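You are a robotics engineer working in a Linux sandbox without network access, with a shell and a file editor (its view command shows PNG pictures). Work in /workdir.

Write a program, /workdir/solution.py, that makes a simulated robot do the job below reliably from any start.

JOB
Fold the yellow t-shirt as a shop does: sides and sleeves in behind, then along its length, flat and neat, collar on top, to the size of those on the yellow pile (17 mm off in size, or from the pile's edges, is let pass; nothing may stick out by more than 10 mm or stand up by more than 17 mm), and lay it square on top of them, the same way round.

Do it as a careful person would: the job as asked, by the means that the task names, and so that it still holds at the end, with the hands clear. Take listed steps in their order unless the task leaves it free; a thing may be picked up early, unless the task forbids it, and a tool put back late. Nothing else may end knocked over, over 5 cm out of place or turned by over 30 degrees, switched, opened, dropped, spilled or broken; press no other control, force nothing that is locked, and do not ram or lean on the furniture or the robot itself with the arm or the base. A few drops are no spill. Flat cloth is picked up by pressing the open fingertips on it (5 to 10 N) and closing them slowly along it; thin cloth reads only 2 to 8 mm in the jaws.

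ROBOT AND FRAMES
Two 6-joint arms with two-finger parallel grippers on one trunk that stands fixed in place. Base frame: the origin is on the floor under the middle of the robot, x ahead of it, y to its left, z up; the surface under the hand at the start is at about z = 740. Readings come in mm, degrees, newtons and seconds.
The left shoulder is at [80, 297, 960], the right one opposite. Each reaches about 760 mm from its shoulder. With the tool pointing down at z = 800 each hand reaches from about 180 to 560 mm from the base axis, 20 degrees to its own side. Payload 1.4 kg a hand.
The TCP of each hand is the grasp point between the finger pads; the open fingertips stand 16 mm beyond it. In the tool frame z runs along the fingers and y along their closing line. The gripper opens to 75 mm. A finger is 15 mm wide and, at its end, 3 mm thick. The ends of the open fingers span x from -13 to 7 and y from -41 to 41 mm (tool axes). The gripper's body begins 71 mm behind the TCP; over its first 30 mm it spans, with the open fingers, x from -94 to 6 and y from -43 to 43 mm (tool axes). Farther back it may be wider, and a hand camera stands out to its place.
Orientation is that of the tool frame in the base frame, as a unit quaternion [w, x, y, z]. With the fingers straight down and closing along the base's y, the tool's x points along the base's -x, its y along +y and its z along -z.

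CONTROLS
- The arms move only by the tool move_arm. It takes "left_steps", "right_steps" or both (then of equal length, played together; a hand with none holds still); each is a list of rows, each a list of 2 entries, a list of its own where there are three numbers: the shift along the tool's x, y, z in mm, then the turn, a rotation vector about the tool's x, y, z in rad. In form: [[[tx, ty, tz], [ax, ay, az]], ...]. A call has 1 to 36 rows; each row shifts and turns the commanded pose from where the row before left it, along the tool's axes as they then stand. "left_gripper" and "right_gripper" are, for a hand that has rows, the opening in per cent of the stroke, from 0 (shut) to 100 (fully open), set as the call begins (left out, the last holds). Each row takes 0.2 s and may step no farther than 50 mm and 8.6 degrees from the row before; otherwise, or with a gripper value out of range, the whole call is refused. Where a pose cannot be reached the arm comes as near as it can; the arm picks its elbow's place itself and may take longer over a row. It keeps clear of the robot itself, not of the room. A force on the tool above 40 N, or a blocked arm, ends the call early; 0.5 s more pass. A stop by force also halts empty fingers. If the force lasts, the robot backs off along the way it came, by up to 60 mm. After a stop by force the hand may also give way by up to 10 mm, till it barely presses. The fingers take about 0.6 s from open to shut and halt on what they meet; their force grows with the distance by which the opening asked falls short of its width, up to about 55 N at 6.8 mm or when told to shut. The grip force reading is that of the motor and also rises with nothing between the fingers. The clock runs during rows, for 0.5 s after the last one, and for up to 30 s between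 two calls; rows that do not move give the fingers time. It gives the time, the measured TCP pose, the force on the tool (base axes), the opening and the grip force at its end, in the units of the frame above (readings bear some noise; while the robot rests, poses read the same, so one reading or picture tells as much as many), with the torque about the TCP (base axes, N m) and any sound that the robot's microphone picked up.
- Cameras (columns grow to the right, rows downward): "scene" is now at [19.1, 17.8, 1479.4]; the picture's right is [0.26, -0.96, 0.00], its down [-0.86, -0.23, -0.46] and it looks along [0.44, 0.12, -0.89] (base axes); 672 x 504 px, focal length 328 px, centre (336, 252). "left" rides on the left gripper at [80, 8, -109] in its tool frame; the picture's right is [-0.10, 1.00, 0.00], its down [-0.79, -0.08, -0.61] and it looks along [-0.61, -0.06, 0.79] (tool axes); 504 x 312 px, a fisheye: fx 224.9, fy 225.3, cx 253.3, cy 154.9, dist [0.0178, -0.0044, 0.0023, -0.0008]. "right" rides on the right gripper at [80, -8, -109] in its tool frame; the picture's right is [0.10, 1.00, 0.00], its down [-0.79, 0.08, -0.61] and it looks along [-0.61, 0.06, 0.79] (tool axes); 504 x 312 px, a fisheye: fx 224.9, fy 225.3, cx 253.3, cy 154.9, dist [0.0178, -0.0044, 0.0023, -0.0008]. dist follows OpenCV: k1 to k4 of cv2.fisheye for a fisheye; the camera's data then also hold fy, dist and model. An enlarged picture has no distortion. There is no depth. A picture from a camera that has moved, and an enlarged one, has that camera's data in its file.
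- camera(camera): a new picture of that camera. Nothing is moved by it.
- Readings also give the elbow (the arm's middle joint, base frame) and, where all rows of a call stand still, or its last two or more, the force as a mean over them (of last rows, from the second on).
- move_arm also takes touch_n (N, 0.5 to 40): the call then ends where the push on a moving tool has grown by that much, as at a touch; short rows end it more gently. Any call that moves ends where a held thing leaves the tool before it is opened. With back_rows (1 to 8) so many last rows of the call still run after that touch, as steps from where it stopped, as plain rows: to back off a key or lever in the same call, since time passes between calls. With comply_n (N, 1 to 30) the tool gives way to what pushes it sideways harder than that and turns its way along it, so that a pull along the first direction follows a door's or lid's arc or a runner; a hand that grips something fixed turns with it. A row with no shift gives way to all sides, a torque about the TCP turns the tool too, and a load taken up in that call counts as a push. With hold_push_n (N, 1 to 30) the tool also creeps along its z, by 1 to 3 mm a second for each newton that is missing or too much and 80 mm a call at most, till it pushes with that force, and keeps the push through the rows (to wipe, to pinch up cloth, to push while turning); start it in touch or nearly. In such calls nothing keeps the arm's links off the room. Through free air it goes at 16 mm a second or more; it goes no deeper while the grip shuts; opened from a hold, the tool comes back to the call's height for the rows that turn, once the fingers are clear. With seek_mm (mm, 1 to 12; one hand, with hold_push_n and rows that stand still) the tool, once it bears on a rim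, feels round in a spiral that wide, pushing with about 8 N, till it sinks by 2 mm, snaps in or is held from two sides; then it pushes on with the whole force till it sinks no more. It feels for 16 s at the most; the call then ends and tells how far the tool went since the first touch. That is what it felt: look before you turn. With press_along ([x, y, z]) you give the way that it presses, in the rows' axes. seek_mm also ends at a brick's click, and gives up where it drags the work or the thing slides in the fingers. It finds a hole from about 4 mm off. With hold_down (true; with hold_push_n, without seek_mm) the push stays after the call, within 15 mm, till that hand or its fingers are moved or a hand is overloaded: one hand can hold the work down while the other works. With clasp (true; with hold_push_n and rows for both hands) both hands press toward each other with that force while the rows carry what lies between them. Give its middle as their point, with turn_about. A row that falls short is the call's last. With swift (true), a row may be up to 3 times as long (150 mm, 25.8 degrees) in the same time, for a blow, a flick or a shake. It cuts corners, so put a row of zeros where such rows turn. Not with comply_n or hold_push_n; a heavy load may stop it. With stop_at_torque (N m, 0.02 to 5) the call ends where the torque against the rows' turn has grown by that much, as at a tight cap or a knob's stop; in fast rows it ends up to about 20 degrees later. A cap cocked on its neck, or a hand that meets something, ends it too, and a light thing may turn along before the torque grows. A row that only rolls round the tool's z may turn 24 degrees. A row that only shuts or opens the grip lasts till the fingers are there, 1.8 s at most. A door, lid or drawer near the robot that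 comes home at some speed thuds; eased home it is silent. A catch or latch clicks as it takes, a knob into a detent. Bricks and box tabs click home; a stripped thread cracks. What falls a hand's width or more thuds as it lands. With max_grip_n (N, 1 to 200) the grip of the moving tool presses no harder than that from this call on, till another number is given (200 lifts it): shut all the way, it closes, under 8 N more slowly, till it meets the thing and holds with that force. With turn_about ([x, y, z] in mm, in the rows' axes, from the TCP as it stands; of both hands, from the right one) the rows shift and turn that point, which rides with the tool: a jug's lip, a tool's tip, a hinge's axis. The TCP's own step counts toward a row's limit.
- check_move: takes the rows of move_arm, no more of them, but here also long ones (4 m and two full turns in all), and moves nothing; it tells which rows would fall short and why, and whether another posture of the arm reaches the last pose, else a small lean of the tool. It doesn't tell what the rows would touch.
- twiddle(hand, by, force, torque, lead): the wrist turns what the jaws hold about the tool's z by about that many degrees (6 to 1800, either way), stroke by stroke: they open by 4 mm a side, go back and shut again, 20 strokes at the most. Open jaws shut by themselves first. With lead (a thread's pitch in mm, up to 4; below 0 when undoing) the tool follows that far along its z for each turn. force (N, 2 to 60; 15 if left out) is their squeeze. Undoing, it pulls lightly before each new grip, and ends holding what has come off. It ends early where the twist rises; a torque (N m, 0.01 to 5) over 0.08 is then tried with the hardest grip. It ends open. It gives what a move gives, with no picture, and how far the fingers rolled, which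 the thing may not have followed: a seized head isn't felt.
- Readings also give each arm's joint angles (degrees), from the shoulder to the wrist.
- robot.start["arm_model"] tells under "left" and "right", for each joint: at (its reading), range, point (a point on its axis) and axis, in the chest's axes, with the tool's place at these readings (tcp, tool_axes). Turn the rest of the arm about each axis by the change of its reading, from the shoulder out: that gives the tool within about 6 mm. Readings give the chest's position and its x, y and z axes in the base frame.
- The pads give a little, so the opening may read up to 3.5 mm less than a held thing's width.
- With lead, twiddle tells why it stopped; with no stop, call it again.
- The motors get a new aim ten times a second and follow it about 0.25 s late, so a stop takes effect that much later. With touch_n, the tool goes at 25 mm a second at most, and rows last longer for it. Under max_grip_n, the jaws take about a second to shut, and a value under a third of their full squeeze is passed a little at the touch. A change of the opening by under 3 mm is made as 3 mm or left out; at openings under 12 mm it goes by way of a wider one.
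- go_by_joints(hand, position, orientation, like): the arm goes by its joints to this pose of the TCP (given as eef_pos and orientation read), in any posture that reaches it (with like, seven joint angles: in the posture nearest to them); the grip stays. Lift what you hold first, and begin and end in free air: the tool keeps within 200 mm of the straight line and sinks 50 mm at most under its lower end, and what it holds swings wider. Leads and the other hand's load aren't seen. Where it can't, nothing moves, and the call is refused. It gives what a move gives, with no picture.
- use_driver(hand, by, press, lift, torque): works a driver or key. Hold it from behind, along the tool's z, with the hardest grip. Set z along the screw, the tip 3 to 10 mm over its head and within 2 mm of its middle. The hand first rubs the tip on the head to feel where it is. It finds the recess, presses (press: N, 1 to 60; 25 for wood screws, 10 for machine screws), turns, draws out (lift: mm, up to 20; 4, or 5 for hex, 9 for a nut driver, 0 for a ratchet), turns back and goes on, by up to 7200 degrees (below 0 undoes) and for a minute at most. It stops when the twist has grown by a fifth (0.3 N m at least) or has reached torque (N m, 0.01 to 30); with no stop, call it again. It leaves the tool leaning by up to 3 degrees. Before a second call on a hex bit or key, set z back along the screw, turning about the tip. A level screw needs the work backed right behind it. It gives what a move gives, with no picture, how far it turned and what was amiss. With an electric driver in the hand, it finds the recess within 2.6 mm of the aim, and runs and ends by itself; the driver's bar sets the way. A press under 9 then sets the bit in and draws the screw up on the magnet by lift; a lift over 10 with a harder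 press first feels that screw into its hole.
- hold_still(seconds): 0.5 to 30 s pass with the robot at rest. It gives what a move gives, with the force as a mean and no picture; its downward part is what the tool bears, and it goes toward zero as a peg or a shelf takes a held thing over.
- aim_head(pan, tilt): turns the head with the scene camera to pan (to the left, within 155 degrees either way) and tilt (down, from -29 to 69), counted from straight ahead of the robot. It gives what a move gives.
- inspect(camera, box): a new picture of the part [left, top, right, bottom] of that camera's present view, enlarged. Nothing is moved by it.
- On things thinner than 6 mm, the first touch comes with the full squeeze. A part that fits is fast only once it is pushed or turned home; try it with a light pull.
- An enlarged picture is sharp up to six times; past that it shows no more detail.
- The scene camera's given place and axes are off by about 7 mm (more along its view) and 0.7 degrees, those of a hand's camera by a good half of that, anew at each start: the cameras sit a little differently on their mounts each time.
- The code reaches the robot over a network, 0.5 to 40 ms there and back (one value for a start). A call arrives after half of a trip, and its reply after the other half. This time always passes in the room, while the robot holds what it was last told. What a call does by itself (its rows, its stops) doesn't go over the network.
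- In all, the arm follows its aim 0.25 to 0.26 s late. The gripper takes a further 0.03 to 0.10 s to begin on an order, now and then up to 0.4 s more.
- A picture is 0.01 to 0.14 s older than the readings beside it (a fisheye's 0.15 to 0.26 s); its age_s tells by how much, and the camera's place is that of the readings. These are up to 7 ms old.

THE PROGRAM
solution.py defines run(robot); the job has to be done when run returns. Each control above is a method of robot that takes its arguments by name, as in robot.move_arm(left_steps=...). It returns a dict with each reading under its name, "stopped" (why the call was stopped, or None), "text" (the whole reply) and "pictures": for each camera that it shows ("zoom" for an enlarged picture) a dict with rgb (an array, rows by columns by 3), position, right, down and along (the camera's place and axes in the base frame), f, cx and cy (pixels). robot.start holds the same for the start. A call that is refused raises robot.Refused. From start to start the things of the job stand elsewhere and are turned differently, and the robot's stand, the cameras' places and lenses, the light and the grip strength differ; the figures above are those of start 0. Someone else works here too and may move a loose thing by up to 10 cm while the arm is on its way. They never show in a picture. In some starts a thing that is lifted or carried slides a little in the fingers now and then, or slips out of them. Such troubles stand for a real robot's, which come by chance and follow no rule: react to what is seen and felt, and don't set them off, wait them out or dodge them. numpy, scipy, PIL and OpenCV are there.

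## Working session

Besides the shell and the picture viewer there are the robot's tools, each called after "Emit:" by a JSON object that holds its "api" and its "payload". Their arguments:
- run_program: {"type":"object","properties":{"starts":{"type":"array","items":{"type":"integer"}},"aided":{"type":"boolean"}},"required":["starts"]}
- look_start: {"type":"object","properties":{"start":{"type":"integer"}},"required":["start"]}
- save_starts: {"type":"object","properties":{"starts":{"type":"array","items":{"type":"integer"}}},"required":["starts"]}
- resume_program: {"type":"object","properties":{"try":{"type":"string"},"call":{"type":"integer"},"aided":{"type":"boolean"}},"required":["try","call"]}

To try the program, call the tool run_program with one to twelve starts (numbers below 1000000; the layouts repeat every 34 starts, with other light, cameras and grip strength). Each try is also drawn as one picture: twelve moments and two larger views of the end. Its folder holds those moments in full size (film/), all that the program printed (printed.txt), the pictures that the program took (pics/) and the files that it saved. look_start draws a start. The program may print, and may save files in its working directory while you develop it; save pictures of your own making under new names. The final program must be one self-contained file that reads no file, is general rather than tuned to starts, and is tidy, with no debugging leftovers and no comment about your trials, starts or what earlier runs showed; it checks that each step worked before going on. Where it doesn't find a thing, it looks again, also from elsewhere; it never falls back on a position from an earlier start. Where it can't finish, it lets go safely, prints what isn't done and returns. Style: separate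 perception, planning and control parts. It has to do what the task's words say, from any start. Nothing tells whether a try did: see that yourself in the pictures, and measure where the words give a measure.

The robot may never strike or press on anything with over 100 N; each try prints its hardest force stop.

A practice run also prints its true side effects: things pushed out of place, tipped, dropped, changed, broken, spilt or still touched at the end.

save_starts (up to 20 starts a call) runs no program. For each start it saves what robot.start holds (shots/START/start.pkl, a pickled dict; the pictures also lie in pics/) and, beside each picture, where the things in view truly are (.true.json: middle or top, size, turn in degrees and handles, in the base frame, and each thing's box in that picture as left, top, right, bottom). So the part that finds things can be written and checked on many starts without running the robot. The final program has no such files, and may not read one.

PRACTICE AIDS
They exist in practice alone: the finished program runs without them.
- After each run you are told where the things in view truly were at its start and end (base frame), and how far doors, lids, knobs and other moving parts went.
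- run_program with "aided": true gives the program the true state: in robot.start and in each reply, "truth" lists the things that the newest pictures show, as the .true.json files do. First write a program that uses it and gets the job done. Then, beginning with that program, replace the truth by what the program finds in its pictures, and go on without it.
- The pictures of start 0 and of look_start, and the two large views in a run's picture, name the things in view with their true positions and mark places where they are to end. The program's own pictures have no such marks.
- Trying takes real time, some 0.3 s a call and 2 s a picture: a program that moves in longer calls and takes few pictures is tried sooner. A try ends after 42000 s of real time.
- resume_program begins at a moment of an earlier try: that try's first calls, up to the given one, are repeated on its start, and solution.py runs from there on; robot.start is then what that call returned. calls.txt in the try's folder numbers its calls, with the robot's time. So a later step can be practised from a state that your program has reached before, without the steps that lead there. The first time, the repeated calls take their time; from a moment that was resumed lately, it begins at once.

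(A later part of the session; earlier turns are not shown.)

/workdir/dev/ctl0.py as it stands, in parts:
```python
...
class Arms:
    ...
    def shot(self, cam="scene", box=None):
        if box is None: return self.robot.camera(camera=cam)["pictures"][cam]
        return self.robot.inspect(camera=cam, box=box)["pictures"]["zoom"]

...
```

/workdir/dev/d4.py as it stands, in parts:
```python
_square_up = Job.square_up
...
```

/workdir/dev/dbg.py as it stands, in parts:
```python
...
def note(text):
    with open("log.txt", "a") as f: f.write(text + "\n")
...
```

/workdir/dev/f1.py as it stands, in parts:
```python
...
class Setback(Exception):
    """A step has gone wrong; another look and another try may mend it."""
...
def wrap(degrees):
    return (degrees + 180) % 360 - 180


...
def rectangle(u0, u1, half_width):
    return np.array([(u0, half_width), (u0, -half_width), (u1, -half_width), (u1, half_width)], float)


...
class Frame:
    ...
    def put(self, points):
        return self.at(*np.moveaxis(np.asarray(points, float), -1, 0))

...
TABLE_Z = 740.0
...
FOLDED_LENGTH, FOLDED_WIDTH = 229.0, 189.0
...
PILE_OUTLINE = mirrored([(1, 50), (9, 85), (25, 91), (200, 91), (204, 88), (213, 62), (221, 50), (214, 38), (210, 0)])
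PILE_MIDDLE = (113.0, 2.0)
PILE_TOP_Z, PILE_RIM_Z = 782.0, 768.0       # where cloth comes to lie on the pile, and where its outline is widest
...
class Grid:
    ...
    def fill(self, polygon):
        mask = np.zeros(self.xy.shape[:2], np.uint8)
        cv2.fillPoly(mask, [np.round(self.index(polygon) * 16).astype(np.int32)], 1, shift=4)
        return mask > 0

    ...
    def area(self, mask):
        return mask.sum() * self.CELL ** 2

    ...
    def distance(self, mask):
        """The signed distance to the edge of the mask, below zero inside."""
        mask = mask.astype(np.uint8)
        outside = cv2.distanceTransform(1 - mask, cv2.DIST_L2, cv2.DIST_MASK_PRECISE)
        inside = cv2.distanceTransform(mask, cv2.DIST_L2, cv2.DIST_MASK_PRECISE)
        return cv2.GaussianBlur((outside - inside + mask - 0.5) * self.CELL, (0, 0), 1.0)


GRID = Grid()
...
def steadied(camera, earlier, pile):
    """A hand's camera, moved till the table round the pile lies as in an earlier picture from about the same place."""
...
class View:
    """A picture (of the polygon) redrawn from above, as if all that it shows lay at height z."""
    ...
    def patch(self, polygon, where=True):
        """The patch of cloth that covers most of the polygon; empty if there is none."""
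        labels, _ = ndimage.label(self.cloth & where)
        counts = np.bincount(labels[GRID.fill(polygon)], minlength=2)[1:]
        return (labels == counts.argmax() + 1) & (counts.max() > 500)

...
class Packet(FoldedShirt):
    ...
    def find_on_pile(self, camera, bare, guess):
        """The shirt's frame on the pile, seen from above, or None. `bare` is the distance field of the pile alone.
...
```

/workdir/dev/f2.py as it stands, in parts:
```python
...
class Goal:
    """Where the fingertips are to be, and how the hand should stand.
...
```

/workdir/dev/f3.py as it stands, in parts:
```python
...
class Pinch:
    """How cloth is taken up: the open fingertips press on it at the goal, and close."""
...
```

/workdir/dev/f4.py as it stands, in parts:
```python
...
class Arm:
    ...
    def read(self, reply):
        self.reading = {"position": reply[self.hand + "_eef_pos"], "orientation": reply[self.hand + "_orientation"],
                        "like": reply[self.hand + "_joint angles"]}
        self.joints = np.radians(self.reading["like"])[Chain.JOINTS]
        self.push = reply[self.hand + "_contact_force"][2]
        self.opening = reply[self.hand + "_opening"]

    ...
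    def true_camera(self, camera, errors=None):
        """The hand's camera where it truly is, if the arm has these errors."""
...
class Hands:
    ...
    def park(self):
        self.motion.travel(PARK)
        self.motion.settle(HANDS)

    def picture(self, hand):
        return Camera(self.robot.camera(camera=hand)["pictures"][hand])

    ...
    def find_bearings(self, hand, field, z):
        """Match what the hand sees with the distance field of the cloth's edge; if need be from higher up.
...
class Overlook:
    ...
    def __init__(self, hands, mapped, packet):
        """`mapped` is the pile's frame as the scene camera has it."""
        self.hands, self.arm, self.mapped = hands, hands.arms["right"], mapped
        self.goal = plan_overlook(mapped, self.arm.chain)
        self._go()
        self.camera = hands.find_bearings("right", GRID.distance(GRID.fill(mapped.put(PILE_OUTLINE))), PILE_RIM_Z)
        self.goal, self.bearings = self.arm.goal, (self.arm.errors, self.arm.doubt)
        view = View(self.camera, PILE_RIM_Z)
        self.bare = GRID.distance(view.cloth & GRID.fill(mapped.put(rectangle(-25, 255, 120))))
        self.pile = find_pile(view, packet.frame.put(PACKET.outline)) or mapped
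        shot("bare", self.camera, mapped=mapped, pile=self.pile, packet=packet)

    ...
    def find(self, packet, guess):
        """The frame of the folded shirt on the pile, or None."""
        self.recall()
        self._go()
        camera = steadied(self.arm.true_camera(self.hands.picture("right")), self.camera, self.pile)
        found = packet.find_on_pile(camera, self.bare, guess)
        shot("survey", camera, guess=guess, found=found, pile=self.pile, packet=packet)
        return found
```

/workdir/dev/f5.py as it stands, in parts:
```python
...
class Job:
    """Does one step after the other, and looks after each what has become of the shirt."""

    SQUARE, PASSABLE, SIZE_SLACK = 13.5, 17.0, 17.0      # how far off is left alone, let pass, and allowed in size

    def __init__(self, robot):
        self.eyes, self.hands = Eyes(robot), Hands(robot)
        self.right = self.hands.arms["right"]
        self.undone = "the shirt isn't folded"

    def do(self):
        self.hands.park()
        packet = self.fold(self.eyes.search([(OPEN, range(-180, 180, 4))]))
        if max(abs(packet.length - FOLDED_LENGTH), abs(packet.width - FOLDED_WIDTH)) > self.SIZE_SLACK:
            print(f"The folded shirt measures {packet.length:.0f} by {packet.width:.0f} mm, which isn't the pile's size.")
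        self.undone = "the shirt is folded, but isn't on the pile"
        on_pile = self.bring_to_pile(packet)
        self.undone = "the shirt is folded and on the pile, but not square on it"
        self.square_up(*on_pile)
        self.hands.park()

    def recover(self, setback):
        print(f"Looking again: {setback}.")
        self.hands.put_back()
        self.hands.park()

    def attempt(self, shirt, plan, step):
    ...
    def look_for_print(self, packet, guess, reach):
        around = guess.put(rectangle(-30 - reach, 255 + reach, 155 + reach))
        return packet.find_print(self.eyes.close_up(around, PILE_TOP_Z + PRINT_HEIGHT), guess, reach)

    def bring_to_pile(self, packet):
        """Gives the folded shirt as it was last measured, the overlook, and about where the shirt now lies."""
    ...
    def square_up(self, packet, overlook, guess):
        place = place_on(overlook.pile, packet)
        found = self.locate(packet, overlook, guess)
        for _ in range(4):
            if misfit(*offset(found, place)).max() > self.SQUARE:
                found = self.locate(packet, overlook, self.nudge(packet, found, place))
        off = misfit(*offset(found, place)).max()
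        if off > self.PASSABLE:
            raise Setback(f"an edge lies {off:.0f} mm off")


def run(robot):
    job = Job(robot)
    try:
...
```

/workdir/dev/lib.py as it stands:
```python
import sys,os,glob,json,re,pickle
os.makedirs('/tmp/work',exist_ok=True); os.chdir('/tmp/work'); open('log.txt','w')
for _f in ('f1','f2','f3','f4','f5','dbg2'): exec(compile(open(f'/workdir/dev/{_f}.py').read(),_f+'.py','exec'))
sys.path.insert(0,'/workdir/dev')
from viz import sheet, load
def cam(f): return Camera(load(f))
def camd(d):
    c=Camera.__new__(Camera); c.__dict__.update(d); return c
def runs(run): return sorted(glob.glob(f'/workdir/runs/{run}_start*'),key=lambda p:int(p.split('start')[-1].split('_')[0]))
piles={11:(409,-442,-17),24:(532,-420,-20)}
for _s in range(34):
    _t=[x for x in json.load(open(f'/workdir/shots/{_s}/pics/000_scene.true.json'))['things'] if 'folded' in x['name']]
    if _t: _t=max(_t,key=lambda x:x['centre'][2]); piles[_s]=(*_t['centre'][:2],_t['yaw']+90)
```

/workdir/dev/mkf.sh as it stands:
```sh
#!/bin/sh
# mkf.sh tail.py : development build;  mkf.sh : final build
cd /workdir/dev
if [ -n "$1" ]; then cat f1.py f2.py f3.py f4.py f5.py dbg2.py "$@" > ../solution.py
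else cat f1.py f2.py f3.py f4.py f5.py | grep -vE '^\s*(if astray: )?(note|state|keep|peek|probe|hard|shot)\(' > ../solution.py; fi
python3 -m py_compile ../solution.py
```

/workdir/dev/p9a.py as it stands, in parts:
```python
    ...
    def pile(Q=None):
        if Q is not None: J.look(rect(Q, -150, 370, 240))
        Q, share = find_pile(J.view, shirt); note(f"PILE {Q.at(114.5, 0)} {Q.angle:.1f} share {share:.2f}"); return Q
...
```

```bash
cd /workdir/dev; cat f3.py
```

```text
# ---------------------------------------------------------------- planning: the cloth

PARK = {"left": Goal(np.array([150.0, 540, 1000]), 70, 10, slack=1),
        "right": Goal(np.array([90.0, -540, 1000]), -82, 10, slack=1)}
THINNEST, THICKEST = 0.8, 13.0      # what the jaws read with cloth between them
BOTH_LAYERS = 2.55                  # and at least with the shirt's front and back
GYRATION = 80.0                     # the folded shirt's radius of gyration
SWING_PIVOT = (-20, 0)              # what it turns about if its collar end is pulled aside
SKEWS = {0: 0, 8: 1.5, 13: 2.5, 18: 4.5}   # how far askew a tow may end, and what that is reckoned to cost


def above(xy, height):
    return np.r_[xy, TABLE_Z + height]


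@dataclass
class Pinch:
    """How cloth is taken up: the open fingertips press on it at the goal, and close."""
    goal: Goal
    opening: float = 40.0
    scoop: np.ndarray = None        # how the hand shifts while they close, if it is steered then
    least: float = THINNEST         # a thinner hold lacks a layer
    deeper: tuple = (0, 0, 0)       # how the goal shifts after a miss,
    wider: float = 6.0              # and how the opening grows
    thick: bool = False             # the fingers come down on many layers
    clear: tuple = (0, 0, 0)        # the way aside that frees a finger from under them

    def again(self):
        return replace(self, goal=self.goal.but(self.deeper), opening=self.opening + self.wider,
                       least=0.96 * self.least)


@dataclass
class Hold:
    """A pinch that has taken, and how the hand then stood."""
    pinch: Pinch
    stance: Goal

    @property
    def xy(self):
        return self.stance.tip[:2]

    def finger(self, side):
        """Where the left (side 1) or right (side -1) finger came down."""
        goal = self.pinch.goal
        return goal.tip[:2] + side * self.pinch.opening / 2 * direction(goal.heading + 90)


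class Turn:
    """Turns the open shirt on the table, held at the ends of a diagonal, till its collar points to the right."""

    stage = OPEN
    ANGLE, HEIGHT, DIAGONAL, STEPS = -84.0, 6.0, -42.0, 6
    SPOTS = {"left": [(30, 135)], "right": [(362, -165), (325, -205), (280, -185), (230, -135)]}
    LEANS = {"left": 5, "right": 20}

    def __init__(self, shirt, pile, chains):
        self.start, self.end = shirt.frame, self._place(shirt)
        self.frames = self._frames(pile)
        self.pinches = {hand: Pinch(self._easiest_goal(shirt, hand, chains[hand])) for hand in HANDS}
        self.pinches["left"].least = BOTH_LAYERS
        self.away = [{hand: UP * 55 for hand in HANDS}]

    @classmethod
    def _place(cls, shirt):
        return Frame.through(OPEN_MIDDLE, (np.clip(shirt.frame.put(OPEN_MIDDLE)[0], 470, 490), 165), cls.ANGLE)

    @classmethod
    def is_needed(cls, shirt):
        off = np.linalg.norm(cls._place(shirt).put(OPEN_MIDDLE) - shirt.frame.put(OPEN_MIDDLE))
        return off > 70 or abs(shirt.frame.angle - cls.ANGLE) > 14

    def _frames(self, pile):
        """The shirt's places on its way: it is shifted mostly along the held diagonal, and keeps off the pile."""
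        angles = np.linspace(self.start.angle, self.end.angle, self.STEPS + 1)
        ways = direction((angles[1:] + angles[:-1]) / 2 + self.DIAGONAL).T
        ease = [np.outer(way, way) + 0.12 * np.eye(2) for way in ways]
        rim, edge = cKDTree(along_outline(pile.put(rectangle(-6, 223, 95)), 10)), along_outline(OPEN_OUTLINE, 10)
        frames, middle = [self.start], self.start.put(OPEN_MIDDLE)
        for i, angle in enumerate(angles[1:-1]):
            middle = middle + ease[i] @ np.linalg.solve(sum(ease[i:]), self.end.put(OPEN_MIDDLE) - middle)
            places = [Frame.through(OPEN_MIDDLE, middle + (0, aside), angle) for aside in range(0, 121, 6)]
            frames.append(next((frame for frame in places if rim.query(frame.put(edge))[0].min() > 30), places[-1]))
            middle = frames[-1].put(OPEN_MIDDLE)
        return frames + [self.end]

    def _way(self, goal):
        """The goals of a hand that starts at this one."""
        spot = self.start.local(goal.tip[:2])
        return [Goal(above(frame.put(spot), self.HEIGHT), goal.heading + frame.angle - self.start.angle, goal.lean,
                     slack=0.6 * (frame is not self.start)) for frame in self.frames]

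    def _easiest_goal(self, shirt, hand, chain):
        options = []
        for spot in self.SPOTS[hand]:
            goals = [Goal(above(shirt.at(spot), 2), heading, self.LEANS[hand]) for heading in range(-100, 141, 20)]
            options.append(min(((chain.cost(self._way(goal)[::3]), goal) for goal in goals), key=lambda x: x[0]))
            note(f"  hold {hand} {spot} cost {options[-1][0]:.0f} heading {options[-1][1].heading}")
            if options[-1][0] < 25:
                break
        return min(options, key=lambda option: option[0])[1]

    def route(self, holds):
        ways = [self._way(replace(holds[hand].pinch.goal, tip=holds[hand].stance.tip)) for hand in HANDS]
        return [dict(zip(HANDS, goals)) for goals in zip(*ways)]


class Flip:
    """Lifts the shirt by the line of its first fold and lays it on its face, so that this side falls on its back."""

    stage, end = FLAPPED, Frame.through(OPEN_MIDDLE, (530, 70), -135)
    SPOTS = {"left": (26, -96), "right": (394, -99)}
    STRETCH, LEAN = 16.0, 12.0
    LAYING = ((362, 380), (362, 352), (300, 320), (215, 240), (45, 42))      # how far short of the end, and how high

    def __init__(self, shirt):
        self.start, self.aim = shirt.frame, self.end.moved((0, -27))      # the hanging cloth lands beyond the aim
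        self.pinches = {hand: Pinch(Goal(above(shirt.at(spot), 2), self.start.angle + 180, self.LEAN),
                                    least=BOTH_LAYERS, deeper=np.r_[3 * SIDE[hand] * self.start.u, 0])
                        for hand, spot in self.SPOTS.items()}
        self.away = [{hand: np.r_[12 * self.end.v, 55] for hand in HANDS}]

    def _line(self, holds, frame, height, slack=1.0):
        """Both hands on the fold's line of a shirt in this frame, holding it taut."""
        span = np.linalg.norm(holds["left"].xy - holds["right"].xy) + self.STRETCH
        spots = {"left": (26, 92), "right": (26 + span, 96)}
        return {hand: Goal(above(frame.put(spot), height), frame.angle + 180, self.LEAN, slack=slack)
                for hand, spot in spots.items()}

    def rise(self, holds):
        low, top = self.start.moved((0, -152)), self.aim.moved((0, -self.LAYING[0][0]))
        route = [{hand: hold.pinch.goal.but(np.r_[20 * self.start.v, 60], slack=0.5) for hand, hold in holds.items()}]
        for shift, turn, height in (0.15, 0.1, 190), (0.5, 0.5, 310), (1, 1, self.LAYING[0][1]):
            middle = (1 - shift) * low.put(OPEN_MIDDLE) + shift * top.put(OPEN_MIDDLE)
            frame = Frame.through(OPEN_MIDDLE, middle, (1 - turn) * low.angle + turn * top.angle)
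            route.append(self._line(holds, frame, height))
        return route

    def descent(self, holds):
        route = [self._line(holds, self.aim.moved((0, -short)), height) for short, height in self.LAYING[1:]]
        return route + [self._line(holds, self.aim, 14, 0.5)]


class SideFold:
    """Folds the second side and its sleeve over the shirt's back, to the width of the pile."""

    stage = STRIP
    WIDTHS, LENGTH = (183, 192), 400      # at the hem, and this far from it
    RIM = {"left": (16, -164.5), "right": (322, -251)}      # the hem's corner and the sleeve's end
    SLEEVE = 141.0                                          # from the fold to the sleeve's end, if it lies smooth
    INSIDE, OPENING = 28.0, 42.0
    DROPS = {"left": 24.0, "right": 50.0}      # the heights at which they are let go
    RELEASE = {"left": 50.0, "right": 68.0}

    def __init__(self, shirt):
        self.start = start = shirt.frame
        self.far_edge = shirt.side_edge(start, 1, (10, self.LENGTH))
        u = np.array([0, self.LENGTH])
        hem, chest = start.at(u, np.polyval(line_fit(*self.far_edge), u) - self.WIDTHS)
        self.line = Frame(hem, start.angle + wrap(bearing(chest - hem) - start.angle))
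        self.end = self.line.moved((0, FOLDED_WIDTH / 2))
        in_ridges = np.clip(self.SLEEVE + self.line.local(shirt.at(self.RIM["right"]))[1], 0, 25)
        self.slack = {"left": 0.0, "right": 0.8 * in_ridges}
        note(f"  ridges {in_ridges:.0f} R {-self.line.local(shirt.at(self.RIM['right']))[1]:.0f}")
        tips = {hand: above(shirt.at(spot) + (self.INSIDE - self.OPENING / 2) * start.v, 2)
                for hand, spot in self.RIM.items()}
        self.pinches = {
            "left": Pinch(Goal(tips["left"], start.angle + 180, 8), self.OPENING, deeper=np.r_[4 * start.v, 0]),
            "right": Pinch(Goal(tips["right"], start.angle + 180, 8, -2.5), self.OPENING, least=1.85,
                           deeper=np.r_[6 * start.u + 4 * start.v, 0])}
        self.away = [{hand: np.r_[12 * start.v, 50] for hand in HANDS}]

    def _drawn_by(self, now, u):
        """How far closing the fingers has drawn the shirt toward them."""
        along, edge = now.side_edge(self.start, 1, (10, self.LENGTH))
        change = edge - np.interp(along, *self.far_edge)
        sound = np.abs(change) < 40
        note(f"  far edge moved {change[::43]}")
        return np.clip(np.polyval(line_fit(along[sound], change[sound]), u), -28, 5) if sound.sum() > 200 else 0.0

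    def _arc(self, hand, hold, now):
        u, v = self.line.local(hold.finger(-1))
        drop, drawn = self.DROPS[hand], self._drawn_by(now, u)
        for share in 0.14, 0.32, 0.52, 0.72, 0.88, 1:
            radius = max(-v, 35) + self.slack[hand] * min(2 * share, 1)
            angle = share * (np.pi - np.arcsin((drop - 18) / radius))
            height = 8 + 10 * share + (0.8 + 0.2 * share ** 3) * radius * np.sin(angle)
            height = max(height, drop + 5) if 0.5 < share < 1 else height
            across = drawn - radius * np.cos(angle) - 3 * share - (self.OPENING / 2 + drawn) * (1 - share) ** 3
            yield replace(hold.pinch.goal, tip=above(self.line.at(u, across), height), tilt=0, slack=0.4)

    def route(self, holds, now):
        arcs = [self._arc(hand, holds[hand], now) for hand in HANDS]
        return [dict(zip(HANDS, goals)) for goals in zip(*arcs)]


class LengthFold:
    """Lifts the collar end by the shoulders, draws the shirt to where there is room, and lays it over on the hem."""

    stage = PACKET
    LENGTH, DROP, RELEASE = 238.0, 55.0, 68.0      # the length along the cloth, which the bend shortens
    INSIDE, OPENING = 42.0, 54.0
    DRAWN_TO, TRAIL = np.array([220.0, -50.0]), 240.0
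    SLACK = {"left": 14.0, "right": -6.0}          # how far beyond the inner finger the cloth is in effect held
    # The way over, a low roll: the share of the distance past the fold, the height, and how the end points.
    LAYING = ((-0.27, 135, 80), (-0.05, 105, 120), (0.3, 88, 160), (0.65, 74, 175), (1, DROP, 180))

    def __init__(self, strip):
        self.start, self.fold = strip.frame, strip.length - self.LENGTH
        self.end = self._folded(self.start)
        self.across, self.pinches, self.held = {}, {}, {}
        stances = {"left": (4, 33, 6, TABLE_Z), "right": (3, 25, -3, TABLE_Z + 36)}
        for hand, (height, lean, tilt, floor) in stances.items():
            side = -SIDE[hand]
            self.across[hand] = v = np.median(strip.sides[side][1][-35:-5]) - 17.5 * side
            tip = above(self.start.at(np.interp(v, *strip.collar_end) - self.INSIDE + self.OPENING / 2, v), height)
            self.pinches[hand] = Pinch(Goal(tip, wrap(self.start.angle - 90 * side), lean, tilt, 0.02, floor), self.OPENING,
                                       scoop=np.r_[-14 * self.start.u, -2] * (hand == "left"), least=2.15,
                                       deeper=np.r_[-5 * self.start.u - 4 * side * self.start.v, 0])

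    def _folded(self, hem):
        return Frame(hem.at(self.fold, 0), wrap(hem.angle + 180))

    @property
    def away(self):
        return [{hand: np.r_[10 * self.end.u + 12 * SIDE[hand] * self.end.v, 45] for hand in HANDS}]

    def _pair(self, frame, u, height, rise, spread=4.0, tilt=0.0):
        """Both hands on the collar end, which is at u in the frame and points up at the angle `rise`."""
        goals, middle = {}, np.mean(list(self.held.values()))
        for hand, pinch in self.pinches.items():
            ahead, up = (self.held[hand] - middle) * direction(rise)
            tip = above(frame.at(u + ahead, self.across[hand] - SIDE[hand] * spread), height + up)
            goals[hand] = replace(pinch.goal, tip=tip, heading=pinch.goal.heading + wrap(frame.angle - self.start.angle),
                                  tilt=tilt * SIDE[hand], slack=0.3)
        return goals

    def draw(self, holds):
        """The route to where there is room, and the frame in which the hem's half is then expected."""
        self.held = {hand: self.start.local(hold.finger(SIDE[hand]))[0] + self.SLACK[hand]
                     for hand, hold in holds.items()}
        held = np.mean(list(self.held.values()))
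        route = [self._pair(self.start, held + 20, 30, 10, 1, 3), self._pair(self.start, held + 34, 150, 40, tilt=3)]
        lifted = self.start.at(held + 34, 0)
        way = self.DRAWN_TO - lifted
        off = np.radians(wrap(self.start.angle - bearing(way)))
        for share in 0.33, 0.67, 1:
            swing = 2 * np.arctan(np.tan(off / 2) * np.exp(-share * np.linalg.norm(way) / self.TRAIL)) - off
            frame = Frame(lifted + share * way, self.start.angle + np.degrees(swing))
            route.append(self._pair(frame, 0, 150 + 35 * share, 50, tilt=3))
        return route, frame.moved((95 - held, 0))

    def lay(self, hem):
        """The route that lays the collar end over on the hem's half, which lies in this frame."""
        self.end = self._folded(hem)
        radius = np.mean(list(self.held.values())) - self.fold
        last = np.sqrt(radius ** 2 - (self.DROP - 25) ** 2)
        route = [self._pair(hem, hem.local(self.DRAWN_TO)[0] - 12, 180, 60)]
        return route + [self._pair(hem, self.fold - share * last, height, rise) for share, height, rise in self.LAYING]


class EdgePull:
    """Pulls the folded shirt with the right hand, which holds all layers of its left (1) or right (-1) side."""

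    stage = PACKET
    OPENING, OUTSIDE, RELEASE = 54.0, 11.0, 30.0
    ON_TABLE, ON_PILE = (TABLE_Z, 14, 14), (PILE_TOP_Z + 3, 6, 22)      # ground, tilt, scoop

    def __init__(self, packet, start, end, side, at, on_pile, lean=10):
        """One finger comes down on the cloth; the other, beside it and lower, slides under it as the jaws close."""
        self.start, self.end, self.side = start, end, side
        self.ground, tilt, scoop = self.ON_PILE if on_pile else self.ON_TABLE
        half, rise = (self.OPENING / 2 + np.array([0, 3])) * direction(tilt)
        tip = np.r_[start.at(at, packet.side_at(side, at) - side * (half - self.OUTSIDE)), self.ground + rise]
        self.pinches = {"right": Pinch(Goal(tip, start.angle, lean, -side * tilt, floor=self.ground + 36), self.OPENING,
                                       scoop=np.r_[-side * scoop * start.v, 0.7 * (2 - rise)], least=4.3,
                                       deeper=np.r_[2 * side * start.v, 0] * on_pile, wider=4 * on_pile, thick=True,
                                       clear=np.r_[30 * side * start.v, 0])}
        self.away = [{"right": np.r_[side * out * end.v, up]} for out, up in ((10, 25), (48, 80))]

    def _holding(self, hold, xy, z, angle, tilt):
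        """The hand's goal while the held edge runs at this angle."""
        heading = hold.stance.heading + angle - self.start.angle
        return {"right": Goal(np.r_[xy, z], heading, hold.stance.lean, -self.side * tilt, floor=self.ground + 16, firm=1)}


def arc_frame(start, end, share):
    """The frame that far along the one steady curve which leads from start to end."""
    turn, chord = wrap(end.angle - start.angle), end.origin - start.origin
    length = share * np.linalg.norm(chord) * np.sinc(share * turn / 360) / np.sinc(turn / 360)
    return Frame(start.origin + length * direction(bearing(chord) + turn * (share - 1) / 2), start.angle + share * turn)


class Slide(EdgePull):
    """Pulls the folded shirt along one steady curve, low over the table or the pile."""

    def __init__(self, packet, start, end, side, at, on_pile, lean=10):
        super().__init__(packet, start, end, side, at, on_pile, lean)
        self.lift, self.tilt, self.step = (10, 10, 10) if on_pile else (21, 18, 24)

    def route(self, hold):
        grip, z = self.start.local(hold.xy), hold.stance.tip[2] + self.lift
        count = int(np.linalg.norm(self.end.put(grip) - hold.xy) / self.step) + 1
        frames = [arc_frame(self.start, self.end, share) for share in np.linspace(0, 1, count + 1)]
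        heights = [z] * count + [min(z, hold.stance.tip[2] + 13)]
        return [self._holding(hold, frame.put(grip), height, frame.angle, self.tilt) for frame, height in zip(frames, heights)]


def overreach(reach, easy):
    """The cost of reaching beyond what is easy: the hand then has to lean more and more."""
    return (np.maximum(reach - easy, 0) / 65) ** 4


class Steering:
    """Finds the hand's path onto the pile along which the tail, following like a trailer, comes to its place too."""

    GRIP, TAIL = (50, -70), (200, 68)      # the corner by which the folded shirt is towed, and the one across from it
    SAG, SPAN = (-17, 9), 213.0            # how far from the grip the hanging cloth is in effect held; its length
    ASIDE = (-8, -8)                       # how far beside the shirt's place the tow aims
    HEIGHTS = (14, 26, 40, 58, 280, 330, 410), (58, 76, 96, 100, 100, 76, 24)      # by the distance left
    SHARES = np.linspace(0, 1, 25)
    BOWS = np.array([(a, b) for a in np.arange(-150, 151, 15.0) for b in np.arange(-180, 91, 10.0)])

    def __init__(self, place, base, grip=GRIP):
        self.end, self.base, grip = place.moved(self.ASIDE), base, np.add(grip, self.SAG)
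        self.goal, self.tail_goal, self.diagonal = self.end.put(grip), self.end.put(self.TAIL), bearing(self.TAIL - grip)

    def left(self, hand):
        return np.linalg.norm(hand - self.goal, axis=-1)

    def trail(self, paths, tail, drift=1):
        """Where the tail is at each point of the hand's paths. The lifted corner makes it drift to one side."""
        tails, left = [np.broadcast_to(tail, paths[:, 0].shape)], self.left(paths[:, 1:])
        rise = np.interp(left, *self.HEIGHTS) - np.interp(left, (15, 190), (52, -18))
        reaches = np.sqrt(self.SPAN ** 2 - rise ** 2)
        steps = np.linalg.norm(np.diff(paths, axis=1), axis=2)
        turns = drift * np.interp(left, (170, 210), (-2.5, -12)) * steps / reaches
        for hand, reach, turn in zip(paths.swapaxes(0, 1)[1:], reaches.T, turns.T):
            way = tails[-1] - hand
            tails.append(hand + (np.minimum(reach, np.linalg.norm(way, axis=1)) * direction(bearing(way) + turn)).T)
        return np.stack(tails, 1)

    def steer(self, hand, tail):
        """The best of many bowed paths, and its cost. A pull too far off the diagonal would crease the shirt."""
        s, chord = self.SHARES[:, None], self.goal - hand
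        bows = self.BOWS * min(np.linalg.norm(chord) / 250, 1) ** 0.5
        offsets = 3 * s * (1 - s) * (bows[:, None, :1] * (1 - s) + bows[:, None, 1:] * s)
        paths = hand + s * chord + offsets * direction(bearing(chord) - 90)
        tails, steps = self.trail(paths, tail), np.diff(paths, axis=1)
        slip = wrap(bearing(steps) - bearing(paths - tails)[:, :-1])
        allowed = np.interp(self.left(paths[:, 1:]), (10, 50), (5, 30))
        strain = ((slip + 8) / 22) ** 2 + ((slip - np.clip(slip, -32, allowed)) / 6) ** 2
        reach = np.linalg.norm(paths - self.base, axis=2).max(1)
        miss = (tails[:, -1] - self.tail_goal) @ direction(self.end.angle + self.diagonal + 90)
        costs = (miss / 3.5) ** 2 + (strain * np.linalg.norm(steps, axis=2)).sum(1) / 150 + overreach(reach, 560)
        probe(self, miss=miss[costs.argmin()], slip=slip[costs.argmin(), ::4], bows=bows[costs.argmin()], reach=reach[costs.argmin()])
        return paths[costs.argmin()], float(costs.min())

    def cost(self, start):
        """How hard it is to tow the shirt from this frame."""
        return self.steer(start.put(self.GRIP), start.put(self.TAIL))[1]


class Tow(EdgePull):
    """Draws the folded shirt onto the pile by a corner, lifted high enough not to push the pile along."""

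    LOOKS, LAST = (210, 165, 125, 90), (58, 40, 26, 14)      # distances left: for looks at the tail, and at the end
    PARALLAX = (5, 1.5)                                      # how far the print of the held shirt seems to lie off

    def __init__(self, packet, start, place, base, on_pile):
        self.place, self.steering, self.hold, self.angle = place, Steering(place, base), None, start.angle
        super().__init__(packet, start, self.steering.end, -1, Steering.GRIP[0], on_pile)

    @staticmethod
    def near_tail(u, v):
        return (np.abs(u - Steering.TAIL[0]) < 75) & (v > 10)

    def _goal(self, xy, height):
        return self._holding(self.hold, xy, TABLE_Z + height, self.angle, np.interp(height, (24, 58), (18, 24)))

    def begin(self, hold):
        """The route that lifts the corner, and the distances left at which the legs of the tow end."""
        self.hold, grip = hold, self.start.local(hold.xy)
        self.steering = Steering(self.place, self.steering.base, grip)
        hand = self.start.put(grip + Steering.SAG)
        left = self.steering.left(hand)
        heights = hold.stance.tip[2] - TABLE_Z + 15, np.interp(left, *Steering.HEIGHTS)
        note(f"  tow grip {grip} left {left:.0f} turn {self.end.angle - self.start.angle:.0f} clamp {hold.stance.heading - self.start.angle:.0f} {hold.stance.lean:.0f}")
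        onward = hand + 8 * direction(self.start.angle + self.steering.diagonal + 180)
        return ([self._goal(hand, heights[0]), self._goal(onward, max(heights))],
                [look for look in self.LOOKS if look < left - 30] + [self.LAST[-1]])

    def leg(self, hand, shirt, until):
        """The route till this distance is left, and the frame in which the tail is then expected."""
        steering, tail = self.steering, shirt.put(Steering.TAIL)
        path, cost = steering.steer(hand, tail)
        note(f"  leg to {until} hand {self.end.local(hand) - self.end.local(steering.goal)} tail {self.end.local(tail) - Steering.TAIL} dist {np.linalg.norm(tail - hand):.0f} cost {cost:.1f} {steering.probe}")
        left = np.minimum.accumulate(steering.left(path))
        tails = steering.trail(path[None], tail)[0]
        swing = np.unwrap(bearing(steering.trail(path[None], tail, drift=0)[0] - path), period=360)
        swing -= swing[0]
        angles = self.angle + swing + steering.SHARES * wrap(self.end.angle - self.angle - swing[-1])
        first = max(until, self.LAST[0])
        marks = np.r_[np.linspace(left[0], first, int(max(left[0] - first, 0) / 24) + 2)[1:], self.LAST[1:]]
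        route = []
        for mark in marks[(marks >= until) & (marks < max(left[0], until + 1))]:
            *points, self.angle = (np.interp(-mark, -left, values) for values in (*path.T, *tails.T, angles))
            hand, tail = np.reshape(points, (2, 2))
            route.append(self._goal(hand, np.interp(mark, *Steering.HEIGHTS)))
        angle = self.angle + wrap(bearing(tail - hand) - steering.diagonal - self.angle)
        return route, Frame.through(Steering.TAIL, tail, angle)

    def lying(self, hand):
        """The shirt's frame if it was let go with the hand here."""
        return Frame.through(Steering.GRIP, hand, self.angle)

    def finish(self, hand, printed):
        """The last pull along the diagonal, by what the print (if it was seen) shows to be missing."""
        way = -direction(self.steering.diagonal)
        off = offset(printed, self.end)[0] - self.PARALLAX if printed else -self.LAST[-1] * way
        length = np.clip(-(off * way) @ (2, 1) / (way ** 2 @ (2, 1)), 0, 35)
        note(f"  finish off {off} pull {length:.0f}")
        return [self._goal(hand + length * rotated(way, self.end.angle), Steering.HEIGHTS[1][0])]


def gap_between(a, b):
    """The room between two folded shirts, below zero where they overlap."""
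    rim = a.put(along_outline(PACKET.outline, 10))
    beyond = np.abs(b.local(rim) - FOLDED_MIDDLE) - (FOLDED_LENGTH / 2, FOLDED_WIDTH / 2)
    return np.where(beyond.max(1) < 0, beyond.max(1), np.linalg.norm(np.maximum(beyond, 0), axis=1)).min()


def pull_point(start, end, v=-55.0):
    """Where along the line v the folded shirt has to be pulled to follow the steady curve from start to end."""
    turn, chord = wrap(end.angle - start.angle), end.put(FOLDED_MIDDLE) - start.put(FOLDED_MIDDLE)
    ahead, aside = direction(bearing(chord) - start.angle - turn / 2)
    lever = GYRATION ** 2 * np.radians(turn) / (np.linalg.norm(chord) + 1e-6)
    return FOLDED_MIDDLE[0] + lever * aside + (v + lever * ahead) * ahead / min(aside, -0.05)


def tow_starts(start, place, steering):
    """Frames close beside the pile that the folded shirt can be slid to, and then be towed from."""
    for turn in range(-10, 46, 5):
        for way in range(30, 101, 7):
            for distance in range(200, 400, 10):
                grip = steering.goal + distance * direction(steering.end.angle + way)
                frame = Frame.through(Steering.GRIP, grip, steering.end.angle + turn)
                passing = (gap_between(arc_frame(start, frame, share), place) > 14 for share in (0.7, 0.8, 0.9))
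                if gap_between(frame, place) > 22 and all(passing):
                    yield frame
                    break


def plan_approach(packet, place, base, eagerness):
    """The tow to this place on the pile, or the slide that has to come before it. Eagerness counts for the tow.

    Where the arm can't reach far enough for a tow that ends square, it ends askew: so that one more pull, at the
    collar's end, swings the shirt into its place.
    """
    options, start = [], packet.frame
    for skew, bother in SKEWS.items():
        if options and min(cost for cost, _ in options) < bother - eagerness:
            break
        aim = place.moved((0, 0), skew, SWING_PIVOT)
        steering = Steering(aim, base)
        options.append((bother + steering.cost(start) - eagerness, Tow(packet, start, aim, base, False)))
        probe(options[-1][1], skew=skew, cost=options[-1][0])
        for frame in tow_starts(start, place, steering):
            wanted = pull_point(start, frame)
            at = np.clip(wanted, 45, 160)
            reaches = np.linalg.norm(frame.put([(at, -55), Steering.GRIP]) - base, axis=1)
            near_robot = max(230 - frame.put(PACKET.outline)[:, 0].min(), 0)
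            cost = overreach(reaches, (580, 515)).sum() + near_robot / 10 + min(abs(wanted - at) / 25, 4)
            slide = Slide(packet, start, frame, -1, at, False, np.interp(reaches[0], (600, 660), (10, 22)))
            options.append((bother + steering.cost(frame) + cost, slide))
            probe(slide, skew=skew, at=at, wanted=wanted, reaches=reaches, cost=options[-1][0], **steering.probe)
    return min(options, key=lambda option: option[0])[1]


def misfit(shift, turn):
    """How far the folded shirt's ends and sides lie from the pile's, if it is off by this shift and turn."""
    return np.abs(shift) + 0.3 * np.multiply.outer(np.abs(np.radians(turn)), (FOLDED_WIDTH, FOLDED_LENGTH))


def offset(frame, place):
    """The shift of the folded shirt's middle from its place, and its turn."""
    return place.local(frame.put(FOLDED_MIDDLE)) - FOLDED_MIDDLE, wrap(frame.angle - place.angle)


def plan_nudge(packet, start, place, base, give=5.0):
    """The slide on the pile that best squares the shirt up, or else a tow. The held edge gives before the rest follows."""
    (shift, turn), lengths, options = offset(start, place), np.arange(0, 101.0), []
    for side in 1, -1:
        for at in range(50, 171, 5):
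            lever = np.array([at - FOLDED_MIDDLE[0], 60 * side])
            for slant in np.linspace(0, 1, 6):
                way = 90 * side + slant * wrap(bearing(lever) - 90 * side)
                turns = lengths * np.degrees(lever @ direction(way - 90)) / GYRATION ** 2
                ways = direction(way + turn + turns / 2).T
                costs = np.linalg.norm(misfit(shift + lengths[:, None] * ways, turn + turns), 4, axis=1) + 0.03 * lengths
                i = costs.argmin()
                end = place.moved(shift + (lengths[i] + give) * ways[i], turn + turns[i], FOLDED_MIDDLE)
                options.append((costs[i], end, side, at))
    cost, end, side, at = min(options, key=lambda option: option[0])
    if cost < 40:
        return Slide(packet, start, end, side, at, True)
    on_pile = (np.abs(offset(start.moved((-62, -94)), place)[0]) < (115, 95)).all()
    return Tow(packet, start, place, base, on_pile)


def place_on(pile, packet):
    """The frame in which the folded shirt lies square on the pile."""
    return Frame.through((np.clip(packet.length, 220, 240) / 2, 0), pile.put(PILE_MIDDLE), pile.angle)


def plan_overlook(pile, chain):
    """The goal from which the right hand's camera sees all of the pile between the open fingers."""
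    goal = Goal(np.r_[pile.at(65, -18), PILE_TOP_Z + 185], pile.angle, -10, slack=0.3)
    lean = chain.goal(chain.solve(goal)[0], goal).lean
    return goal.but(np.r_[-np.clip(3 * (lean - goal.lean), 0, 70) * pile.u, 0])
```

```bash
cd /workdir/dev; cat t69.py; cat d4.py; cat dbg2.py
```

```text
exec(open('/workdir/dev/lib.py').read())
for r in ('031','032','033','034'):
  for d in runs(r):
    fs=sorted(glob.glob(d+'/survey*.pkl'))
    if not fs: continue
    b=pickle.load(open(sorted(glob.glob(d+'/bare*.pkl'))[-1],'rb')); s=pickle.load(open(fs[-1],'rb'))
    B=camd(b['camera']); A=camd(s['camera']); mapped=Frame(*b['mapped'])
    bare=GRID.distance(View(B,PILE_RIM_Z).cloth & GRID.fill(mapped.put(rectangle(-25,255,120))))
    pile=Frame(*s['pile']); rect=GRID.distance(GRID.fill(pile.put(rectangle(-1.5,227.5,94.5)+(0,2))))
    o=[]
    for z in (782,794):
        v=View(A,z); c=v.patch(pile.put(PILE_OUTLINE))
        o.append([int(GRID.area(c&(rect>k))) for k in (12,17,22)])
    print(d[-13:],o)

_square_up = Job.square_up
def square_up(self, packet, overlook, guess):
    try:
        _square_up(self, packet, overlook, guess)
    finally:
        self.hands.park()
        place = place_on(overlook.pile, packet)
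        keep("end", View(self.eyes.close_up(place.put(rectangle(-60, 290, 170)), 800), 800), place, [], z=800, u=(-60, 290), v=(-160, 160))
Job.square_up = square_up
_run = run
def run(robot):
    _run(Spy(robot))


import os, time, pickle, json
_T0 = time.time()
START = int(os.getcwd().split("start")[-1].split("_")[0]) if "start" in os.path.basename(os.getcwd()) else 0
VAR = START // 34
np.set_printoptions(precision=1, suppress=True, linewidth=170, legacy="1.25")
_count, _hard, _truth = {}, {}, {}
def _next(name):
    _count[name] = _count.get(name, 0) + 1
    return _count[name]
def note(text):
    with open("log.txt", "a") as f:
        if _hard: f.write("  hard " + " ".join(f"{h} {v[0]:.0f} at {v[1]} q {v[2]}" for h, v in _hard.items()) + "\n"); _hard.clear()
        f.write(text + "\n")
def hard(cost, hand, goal, q):
    if cost > max(15, _hard.get(hand, (0,))[0]): _hard[hand] = cost, goal.tip.round(), np.degrees(q).round()
def probe(thing, **values): thing.probe = {k: np.round(v, 1) for k, v in values.items()}
def state(m, tag, hands=("left", "right")):
    s = f"[{tag}] t={m.probe['t']:.1f} real={time.time()-_T0:.0f} gap={m.gap({}):.0f}"
    for h in hands:
        a = m.arms[h]; g = a.stance
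        s += f"\n    {h[0]} tip={a.tip.round(1)} e={(a.tip-a.goal.tip).round(1)} h/l/t={g.heading:.0f}/{g.lean:.0f}/{g.tilt:.0f} F={a.push} o={a.opening}"
    note(s)
def peek(hands, pinches):
    for h, p in pinches.items():
        if p.thick and not os.environ.get("FAKE"): hands.robot.inspect(camera=h, box=[132, 80, 372, 260])
def _top(camera, frame, polys, z, u, v):
    U, V = np.meshgrid(np.arange(u[1], u[0], -1.0), np.arange(v[1], v[0], -1.0), indexing="ij")
    im = cv2.remap(camera.rgb, camera.pixels(frame.at(U, V), z), None, cv2.INTER_LINEAR)
    for k, poly in enumerate(polys):
        l = frame.local(poly)
        for a, b in zip(l, np.roll(l, -1, 0)):
            for p in np.linspace(a, b, max(2, int(np.linalg.norm(a - b) / 6))): cv2.circle(im, (int(round(v[1] - p[1])), int(round(u[1] - p[0]))), 1, (255, 0, 0) if k == 1 and len(polys) == 2 else (0, 0, 255), -1)
    return im
def keep(name, view, frame, polys=(), z=745, u=(-60, 500), v=(-280, 280)):
    name = {"folded on one side": "flap", "folded on both sides": "strip", "folded": "packet"}.get(name, name)
    cv2.imwrite(f"top_{name}{_next(name)}.png", _top(view.camera, frame, polys, z, u, v)[..., ::-1])
def shot(name, camera, **things):
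    name += str(_next(name)); pile, packet = things["pile"], things["packet"]
    data = {k: v and (v.origin, v.angle) for k, v in things.items() if k != "packet"}
    data.update(camera=dict(camera.__dict__), truth=dict(_truth), packet=dict(camera=dict(packet.view.camera.__dict__), mask=np.packbits(packet.mask), frame=(packet.frame.origin, packet.frame.angle)))
    pickle.dump(data, open(name + ".pkl", "wb"))
    polys = [pile.put(PILE_OUTLINE)] + ([things["found"].put(packet.rim[::4, :2])] if things.get("found") else [])
    cv2.imwrite(f"top_{name}.png", _top(camera, pile, polys, PILE_RIM_Z if "bare" in name else PILE_TOP_Z + 12, (-60, 280), (-150, 150))[..., ::-1])
class Spy:
    def __init__(self, robot): self._robot, self.start, self.Refused = robot, robot.start, robot.Refused
    def __getattr__(self, name):
        call = getattr(self._robot, name)
        if name not in ("inspect", "camera"): return call
        def spied(**k):
            r = call(**k)
            for t in r.get("truth", []):
                if "own_corners" in t:
                    if t != _truth.get("shirt") and (k["camera"] == "scene" or name == "camera"): note(f"  TRUTH top {t['top_z']} centre {t['centre']} corners {t['corners']} neck {t.get('neck')} own {t['own_corners']}".replace(".0", ""))
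                    _truth["shirt"] = t
                elif "folded" in t["name"]:
                    key = "top" if t["centre"][2] > 762 else "bottom"; now = (t["centre"], t["yaw"] + 90, t["tilt"])
                    if now != _truth.get(key): note(f"  SLAB {key} {now}".replace(".0", ""))
                    _truth[key] = now
            return r
        return spied
```

```bash
cd /workdir/dev; python3 - <<'E'
import re
f3=open('f3.py').read()
f3=f3.replace('''        stances = {"left": (4, 33, 6, TABLE_Z), "right": (3, 25, -3, TABLE_Z + 36)}
        for hand, (height, lean, tilt, floor) in stances.items():''','''        for hand, (height, lean, tilt, floor, scoop, least) in self.STANCES.items():''')
f3=f3.replace('''            self.pinches[hand] = Pinch(Goal(tip, wrap(self.start.angle - 90 * side), lean, tilt, 0.02, floor), self.OPENING,
                                       scoop=np.r_[-14 * self.start.u, -2] * (hand == "left"), least=2.15,
                                       deeper=np.r_[-5 * self.start.u - 4 * side * self.start.v, 0])''','''            goal = Goal(tip, wrap(self.start.angle - 90 * side), lean, tilt, 0.02, TABLE_Z + floor)
            self.pinches[hand] = Pinch(goal, self.OPENING, np.r_[-self.start.u, -1 / 7] * scoop, least,
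                                       deeper=np.r_[-5 * self.start.u - 4 * side * self.start.v, 0])''')
f3=f3.replace('''    DRAWN_TO, TRAIL =''','''    # Of each pinch: its height, lean and tilt, the wrist's least height, its scoop, and the thinnest sound hold.
    STANCES = {"left": (4, 33, 6, 0, 14, 2.35), "right": (3, 25, -3, 36, 0, 2.15)}
    DRAWN_TO, TRAIL =''')
open('f3.py','w').write(f3)
f4=open('f4.py').read()
f4=f4.replace('''        camera = steadied(self.arm.true_camera(self.hands.picture("right")), self.camera, self.pile)
        found = packet.find_on_pile(camera, self.bare, guess)
        shot("survey", camera, guess=guess, found=found, pile=self.pile, packet=packet)
        return found''','''        self.latest = steadied(self.arm.true_camera(self.hands.picture("right")), self.camera, self.pile)
        found = packet.find_on_pile(self.latest, self.bare, guess)
        shot("survey", self.latest, guess=guess, found=found, pile=self.pile, packet=packet)
        return found

    def overhang(self):
        """The area of cloth that the latest look showed well beyond the pile's edges."""
        edges = self.pile.put(rectangle(-FOLDED_LENGTH / 2, FOLDED_LENGTH / 2, FOLDED_WIDTH / 2) + PILE_MIDDLE)
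        cloth = View(self.latest, PILE_TOP_Z).patch(edges)
        return GRID.area(cloth & (GRID.distance(GRID.fill(edges)) > 20))''')
f4=f4.replace('''        self.camera = hands.find_bearings("right", GRID.distance(GRID.fill(mapped.put(PILE_OUTLINE))), PILE_RIM_Z)
''','''        field = GRID.distance(GRID.fill(mapped.put(PILE_OUTLINE)))
        self.camera = self.latest = hands.find_bearings("right", field, PILE_RIM_Z)
''')
open('f4.py','w').write(f4)
E
grep -n "class Goal" -A32 f2.py
```

```text
38:class Goal:
39-    """Where the fingertips are to be, and how the hand should stand.
40-
41-    The jaws close across the heading. Lean points the fingers along the heading; tilt raises the left finger.
42-    Slack 0 holds tilt and heading fast, slack 1 lets them yield to the reach; the lean always yields.
43-    A firm goal (1) keeps an edge that was pinched at this lean pointing along the heading, whatever else yields.
44-    All of the hand but the fingers stays over the floor.
45-    """
46-    tip: np.ndarray
47-    heading: float
48-    lean: float = 0.0
49-    tilt: float = 0.0
50-    slack: float = 0.0
51-    floor: float = TABLE_Z
52-    firm: float = 0.0
53-
54-    def toward(self, other, share):
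55-        return Goal(*(a + (b - a) * share for a, b in zip(astuple(self), astuple(other))))
56-
57-    def but(self, shift=(0, 0, 0), **changes):
58-        return replace(self, tip=self.tip + np.asarray(shift, float), **changes)
59-
60-    def rows_to(self, other, step):
61-        """How many rows the way to the other goal takes, at this many mm a row."""
62-        turn = np.abs(np.subtract(astuple(other)[1:4], astuple(self)[1:4])).max()
63-        return max(1, int(np.ceil(max(np.linalg.norm(other.tip - self.tip) / step, turn / 6) - 0.05)))
64-
65-
66-class Chain:
67-    """One arm's joints and links."""
68-
69-    JOINTS = [0, 1, 3, 4, 5, 6]
70-
```

```bash
cd /workdir/dev; python3 - <<'E'
f5=open('f5.py').read()
f5=f5.replace('''        if max(abs(packet.length - FOLDED_LENGTH), abs(packet.width - FOLDED_WIDTH)) > self.SIZE_SLACK:
            print(f"The folded shirt measures {packet.length:.0f} by {packet.width:.0f} mm, which isn't the pile's size.")
        self.undone = "the shirt is folded, but isn't on the pile"
        on_pile = self.bring_to_pile(packet)
        self.undone = "the shirt is folded and on the pile, but not square on it"
        self.square_up(*on_pile)
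        self.hands.park()
''','''        self.undone = "the shirt is folded, but isn't on the pile"
        packet, overlook, lying = self.bring_to_pile(packet)
        self.undone = "the shirt is folded and on the pile, but not square on it"
        lying = self.square_up(packet, overlook, lying)
        self.hands.park()
        if self.look_for_print(packet, lying, 45) is None:
            raise Setback("with the hands clear, it isn't seen there")
        self.undone = "the shirt is on the pile, but hasn't the pile's size"
        if max(abs(packet.length - FOLDED_LENGTH), abs(packet.width - FOLDED_WIDTH)) > self.SIZE_SLACK:
            raise Setback(f"it measures {packet.length:.0f} by {packet.width:.0f} mm")
''')
f5=f5.replace('''            raise Setback(f"an edge lies {off:.0f} mm off")
''','''            raise Setback(f"an edge lies {off:.0f} mm off")
        if overlook.overhang() > self.OVERHANG:
            raise Setback("cloth sticks out beyond the pile")
        return found
''')
f5=f5.replace('''    SQUARE, PASSABLE, SIZE_SLACK = 13.5, 17.0, 17.0      # how far off is left alone, let pass, and allowed in size
''','''    SQUARE, PASSABLE, SIZE_SLACK = 13.5, 17.0, 17.0      # how far off is left alone, let pass, and allowed in size
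    OVERHANG = 400.0                                     # the area that may seem to lie beyond the pile
''')
open('f5.py','w').write(f5)
d=open('d4.py').read()
d=d.replace("        _square_up(self, packet, overlook, guess)\n","        return _square_up(self, packet, overlook, guess)\n")
d=d.replace("        self.hands.park()\n        place","        note(f'OVERHANG {overlook.overhang():.0f}')\n        self.hands.park()\n        place")
open('d4.py','w').write(d)
E
sh mkf.sh d4.py; (timeout 500 python3 fake2.py 20 > /tmp/f20.txt 2>&1 &) ; timeout 500 python3 fake2.py 3 > /tmp/f3.txt 2>&1; sleep 20; tail -5 /tmp/f3.txt /tmp/f20.txt; tail -12 /tmp/fake_start3/log.txt
```

```text
    r tip=[ 299.4 -441.1  798. ] e=[-0.  0.  0.] h/l/t=7/10/24 F=7 o=5.5
  print [-53.9  18.6] 16.3 score 0.25
  finish off [11.2  8.4] pull 14
[laid] t=156.5 real=33 gap=532
    r tip=[ 289.6 -451.   798.1] e=[ 0.5 -0.4  0.1] h/l/t=7/10/24 F=7 o=5.5
  WORLD (array([ 2.5, -7. ]), -0.35564027914892904)
  steadied [ 0. -0.  0.] [ 0. -0. -0.] n 3803
  print [10.5 -0.1] -0.8 score 0.99
  union [ 6.1 -2.  -0.4] cost 2.7 overhang [17.4 38.1 45.2]
SURVEY (array([  8.3, -10.5]), -1.2877269985727935) misfit [ 9.6 12.1]
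OVERHANG 0
  print [-7.3  2. ] 0.4 score 0.99tail: option used in invalid context -- 5
```

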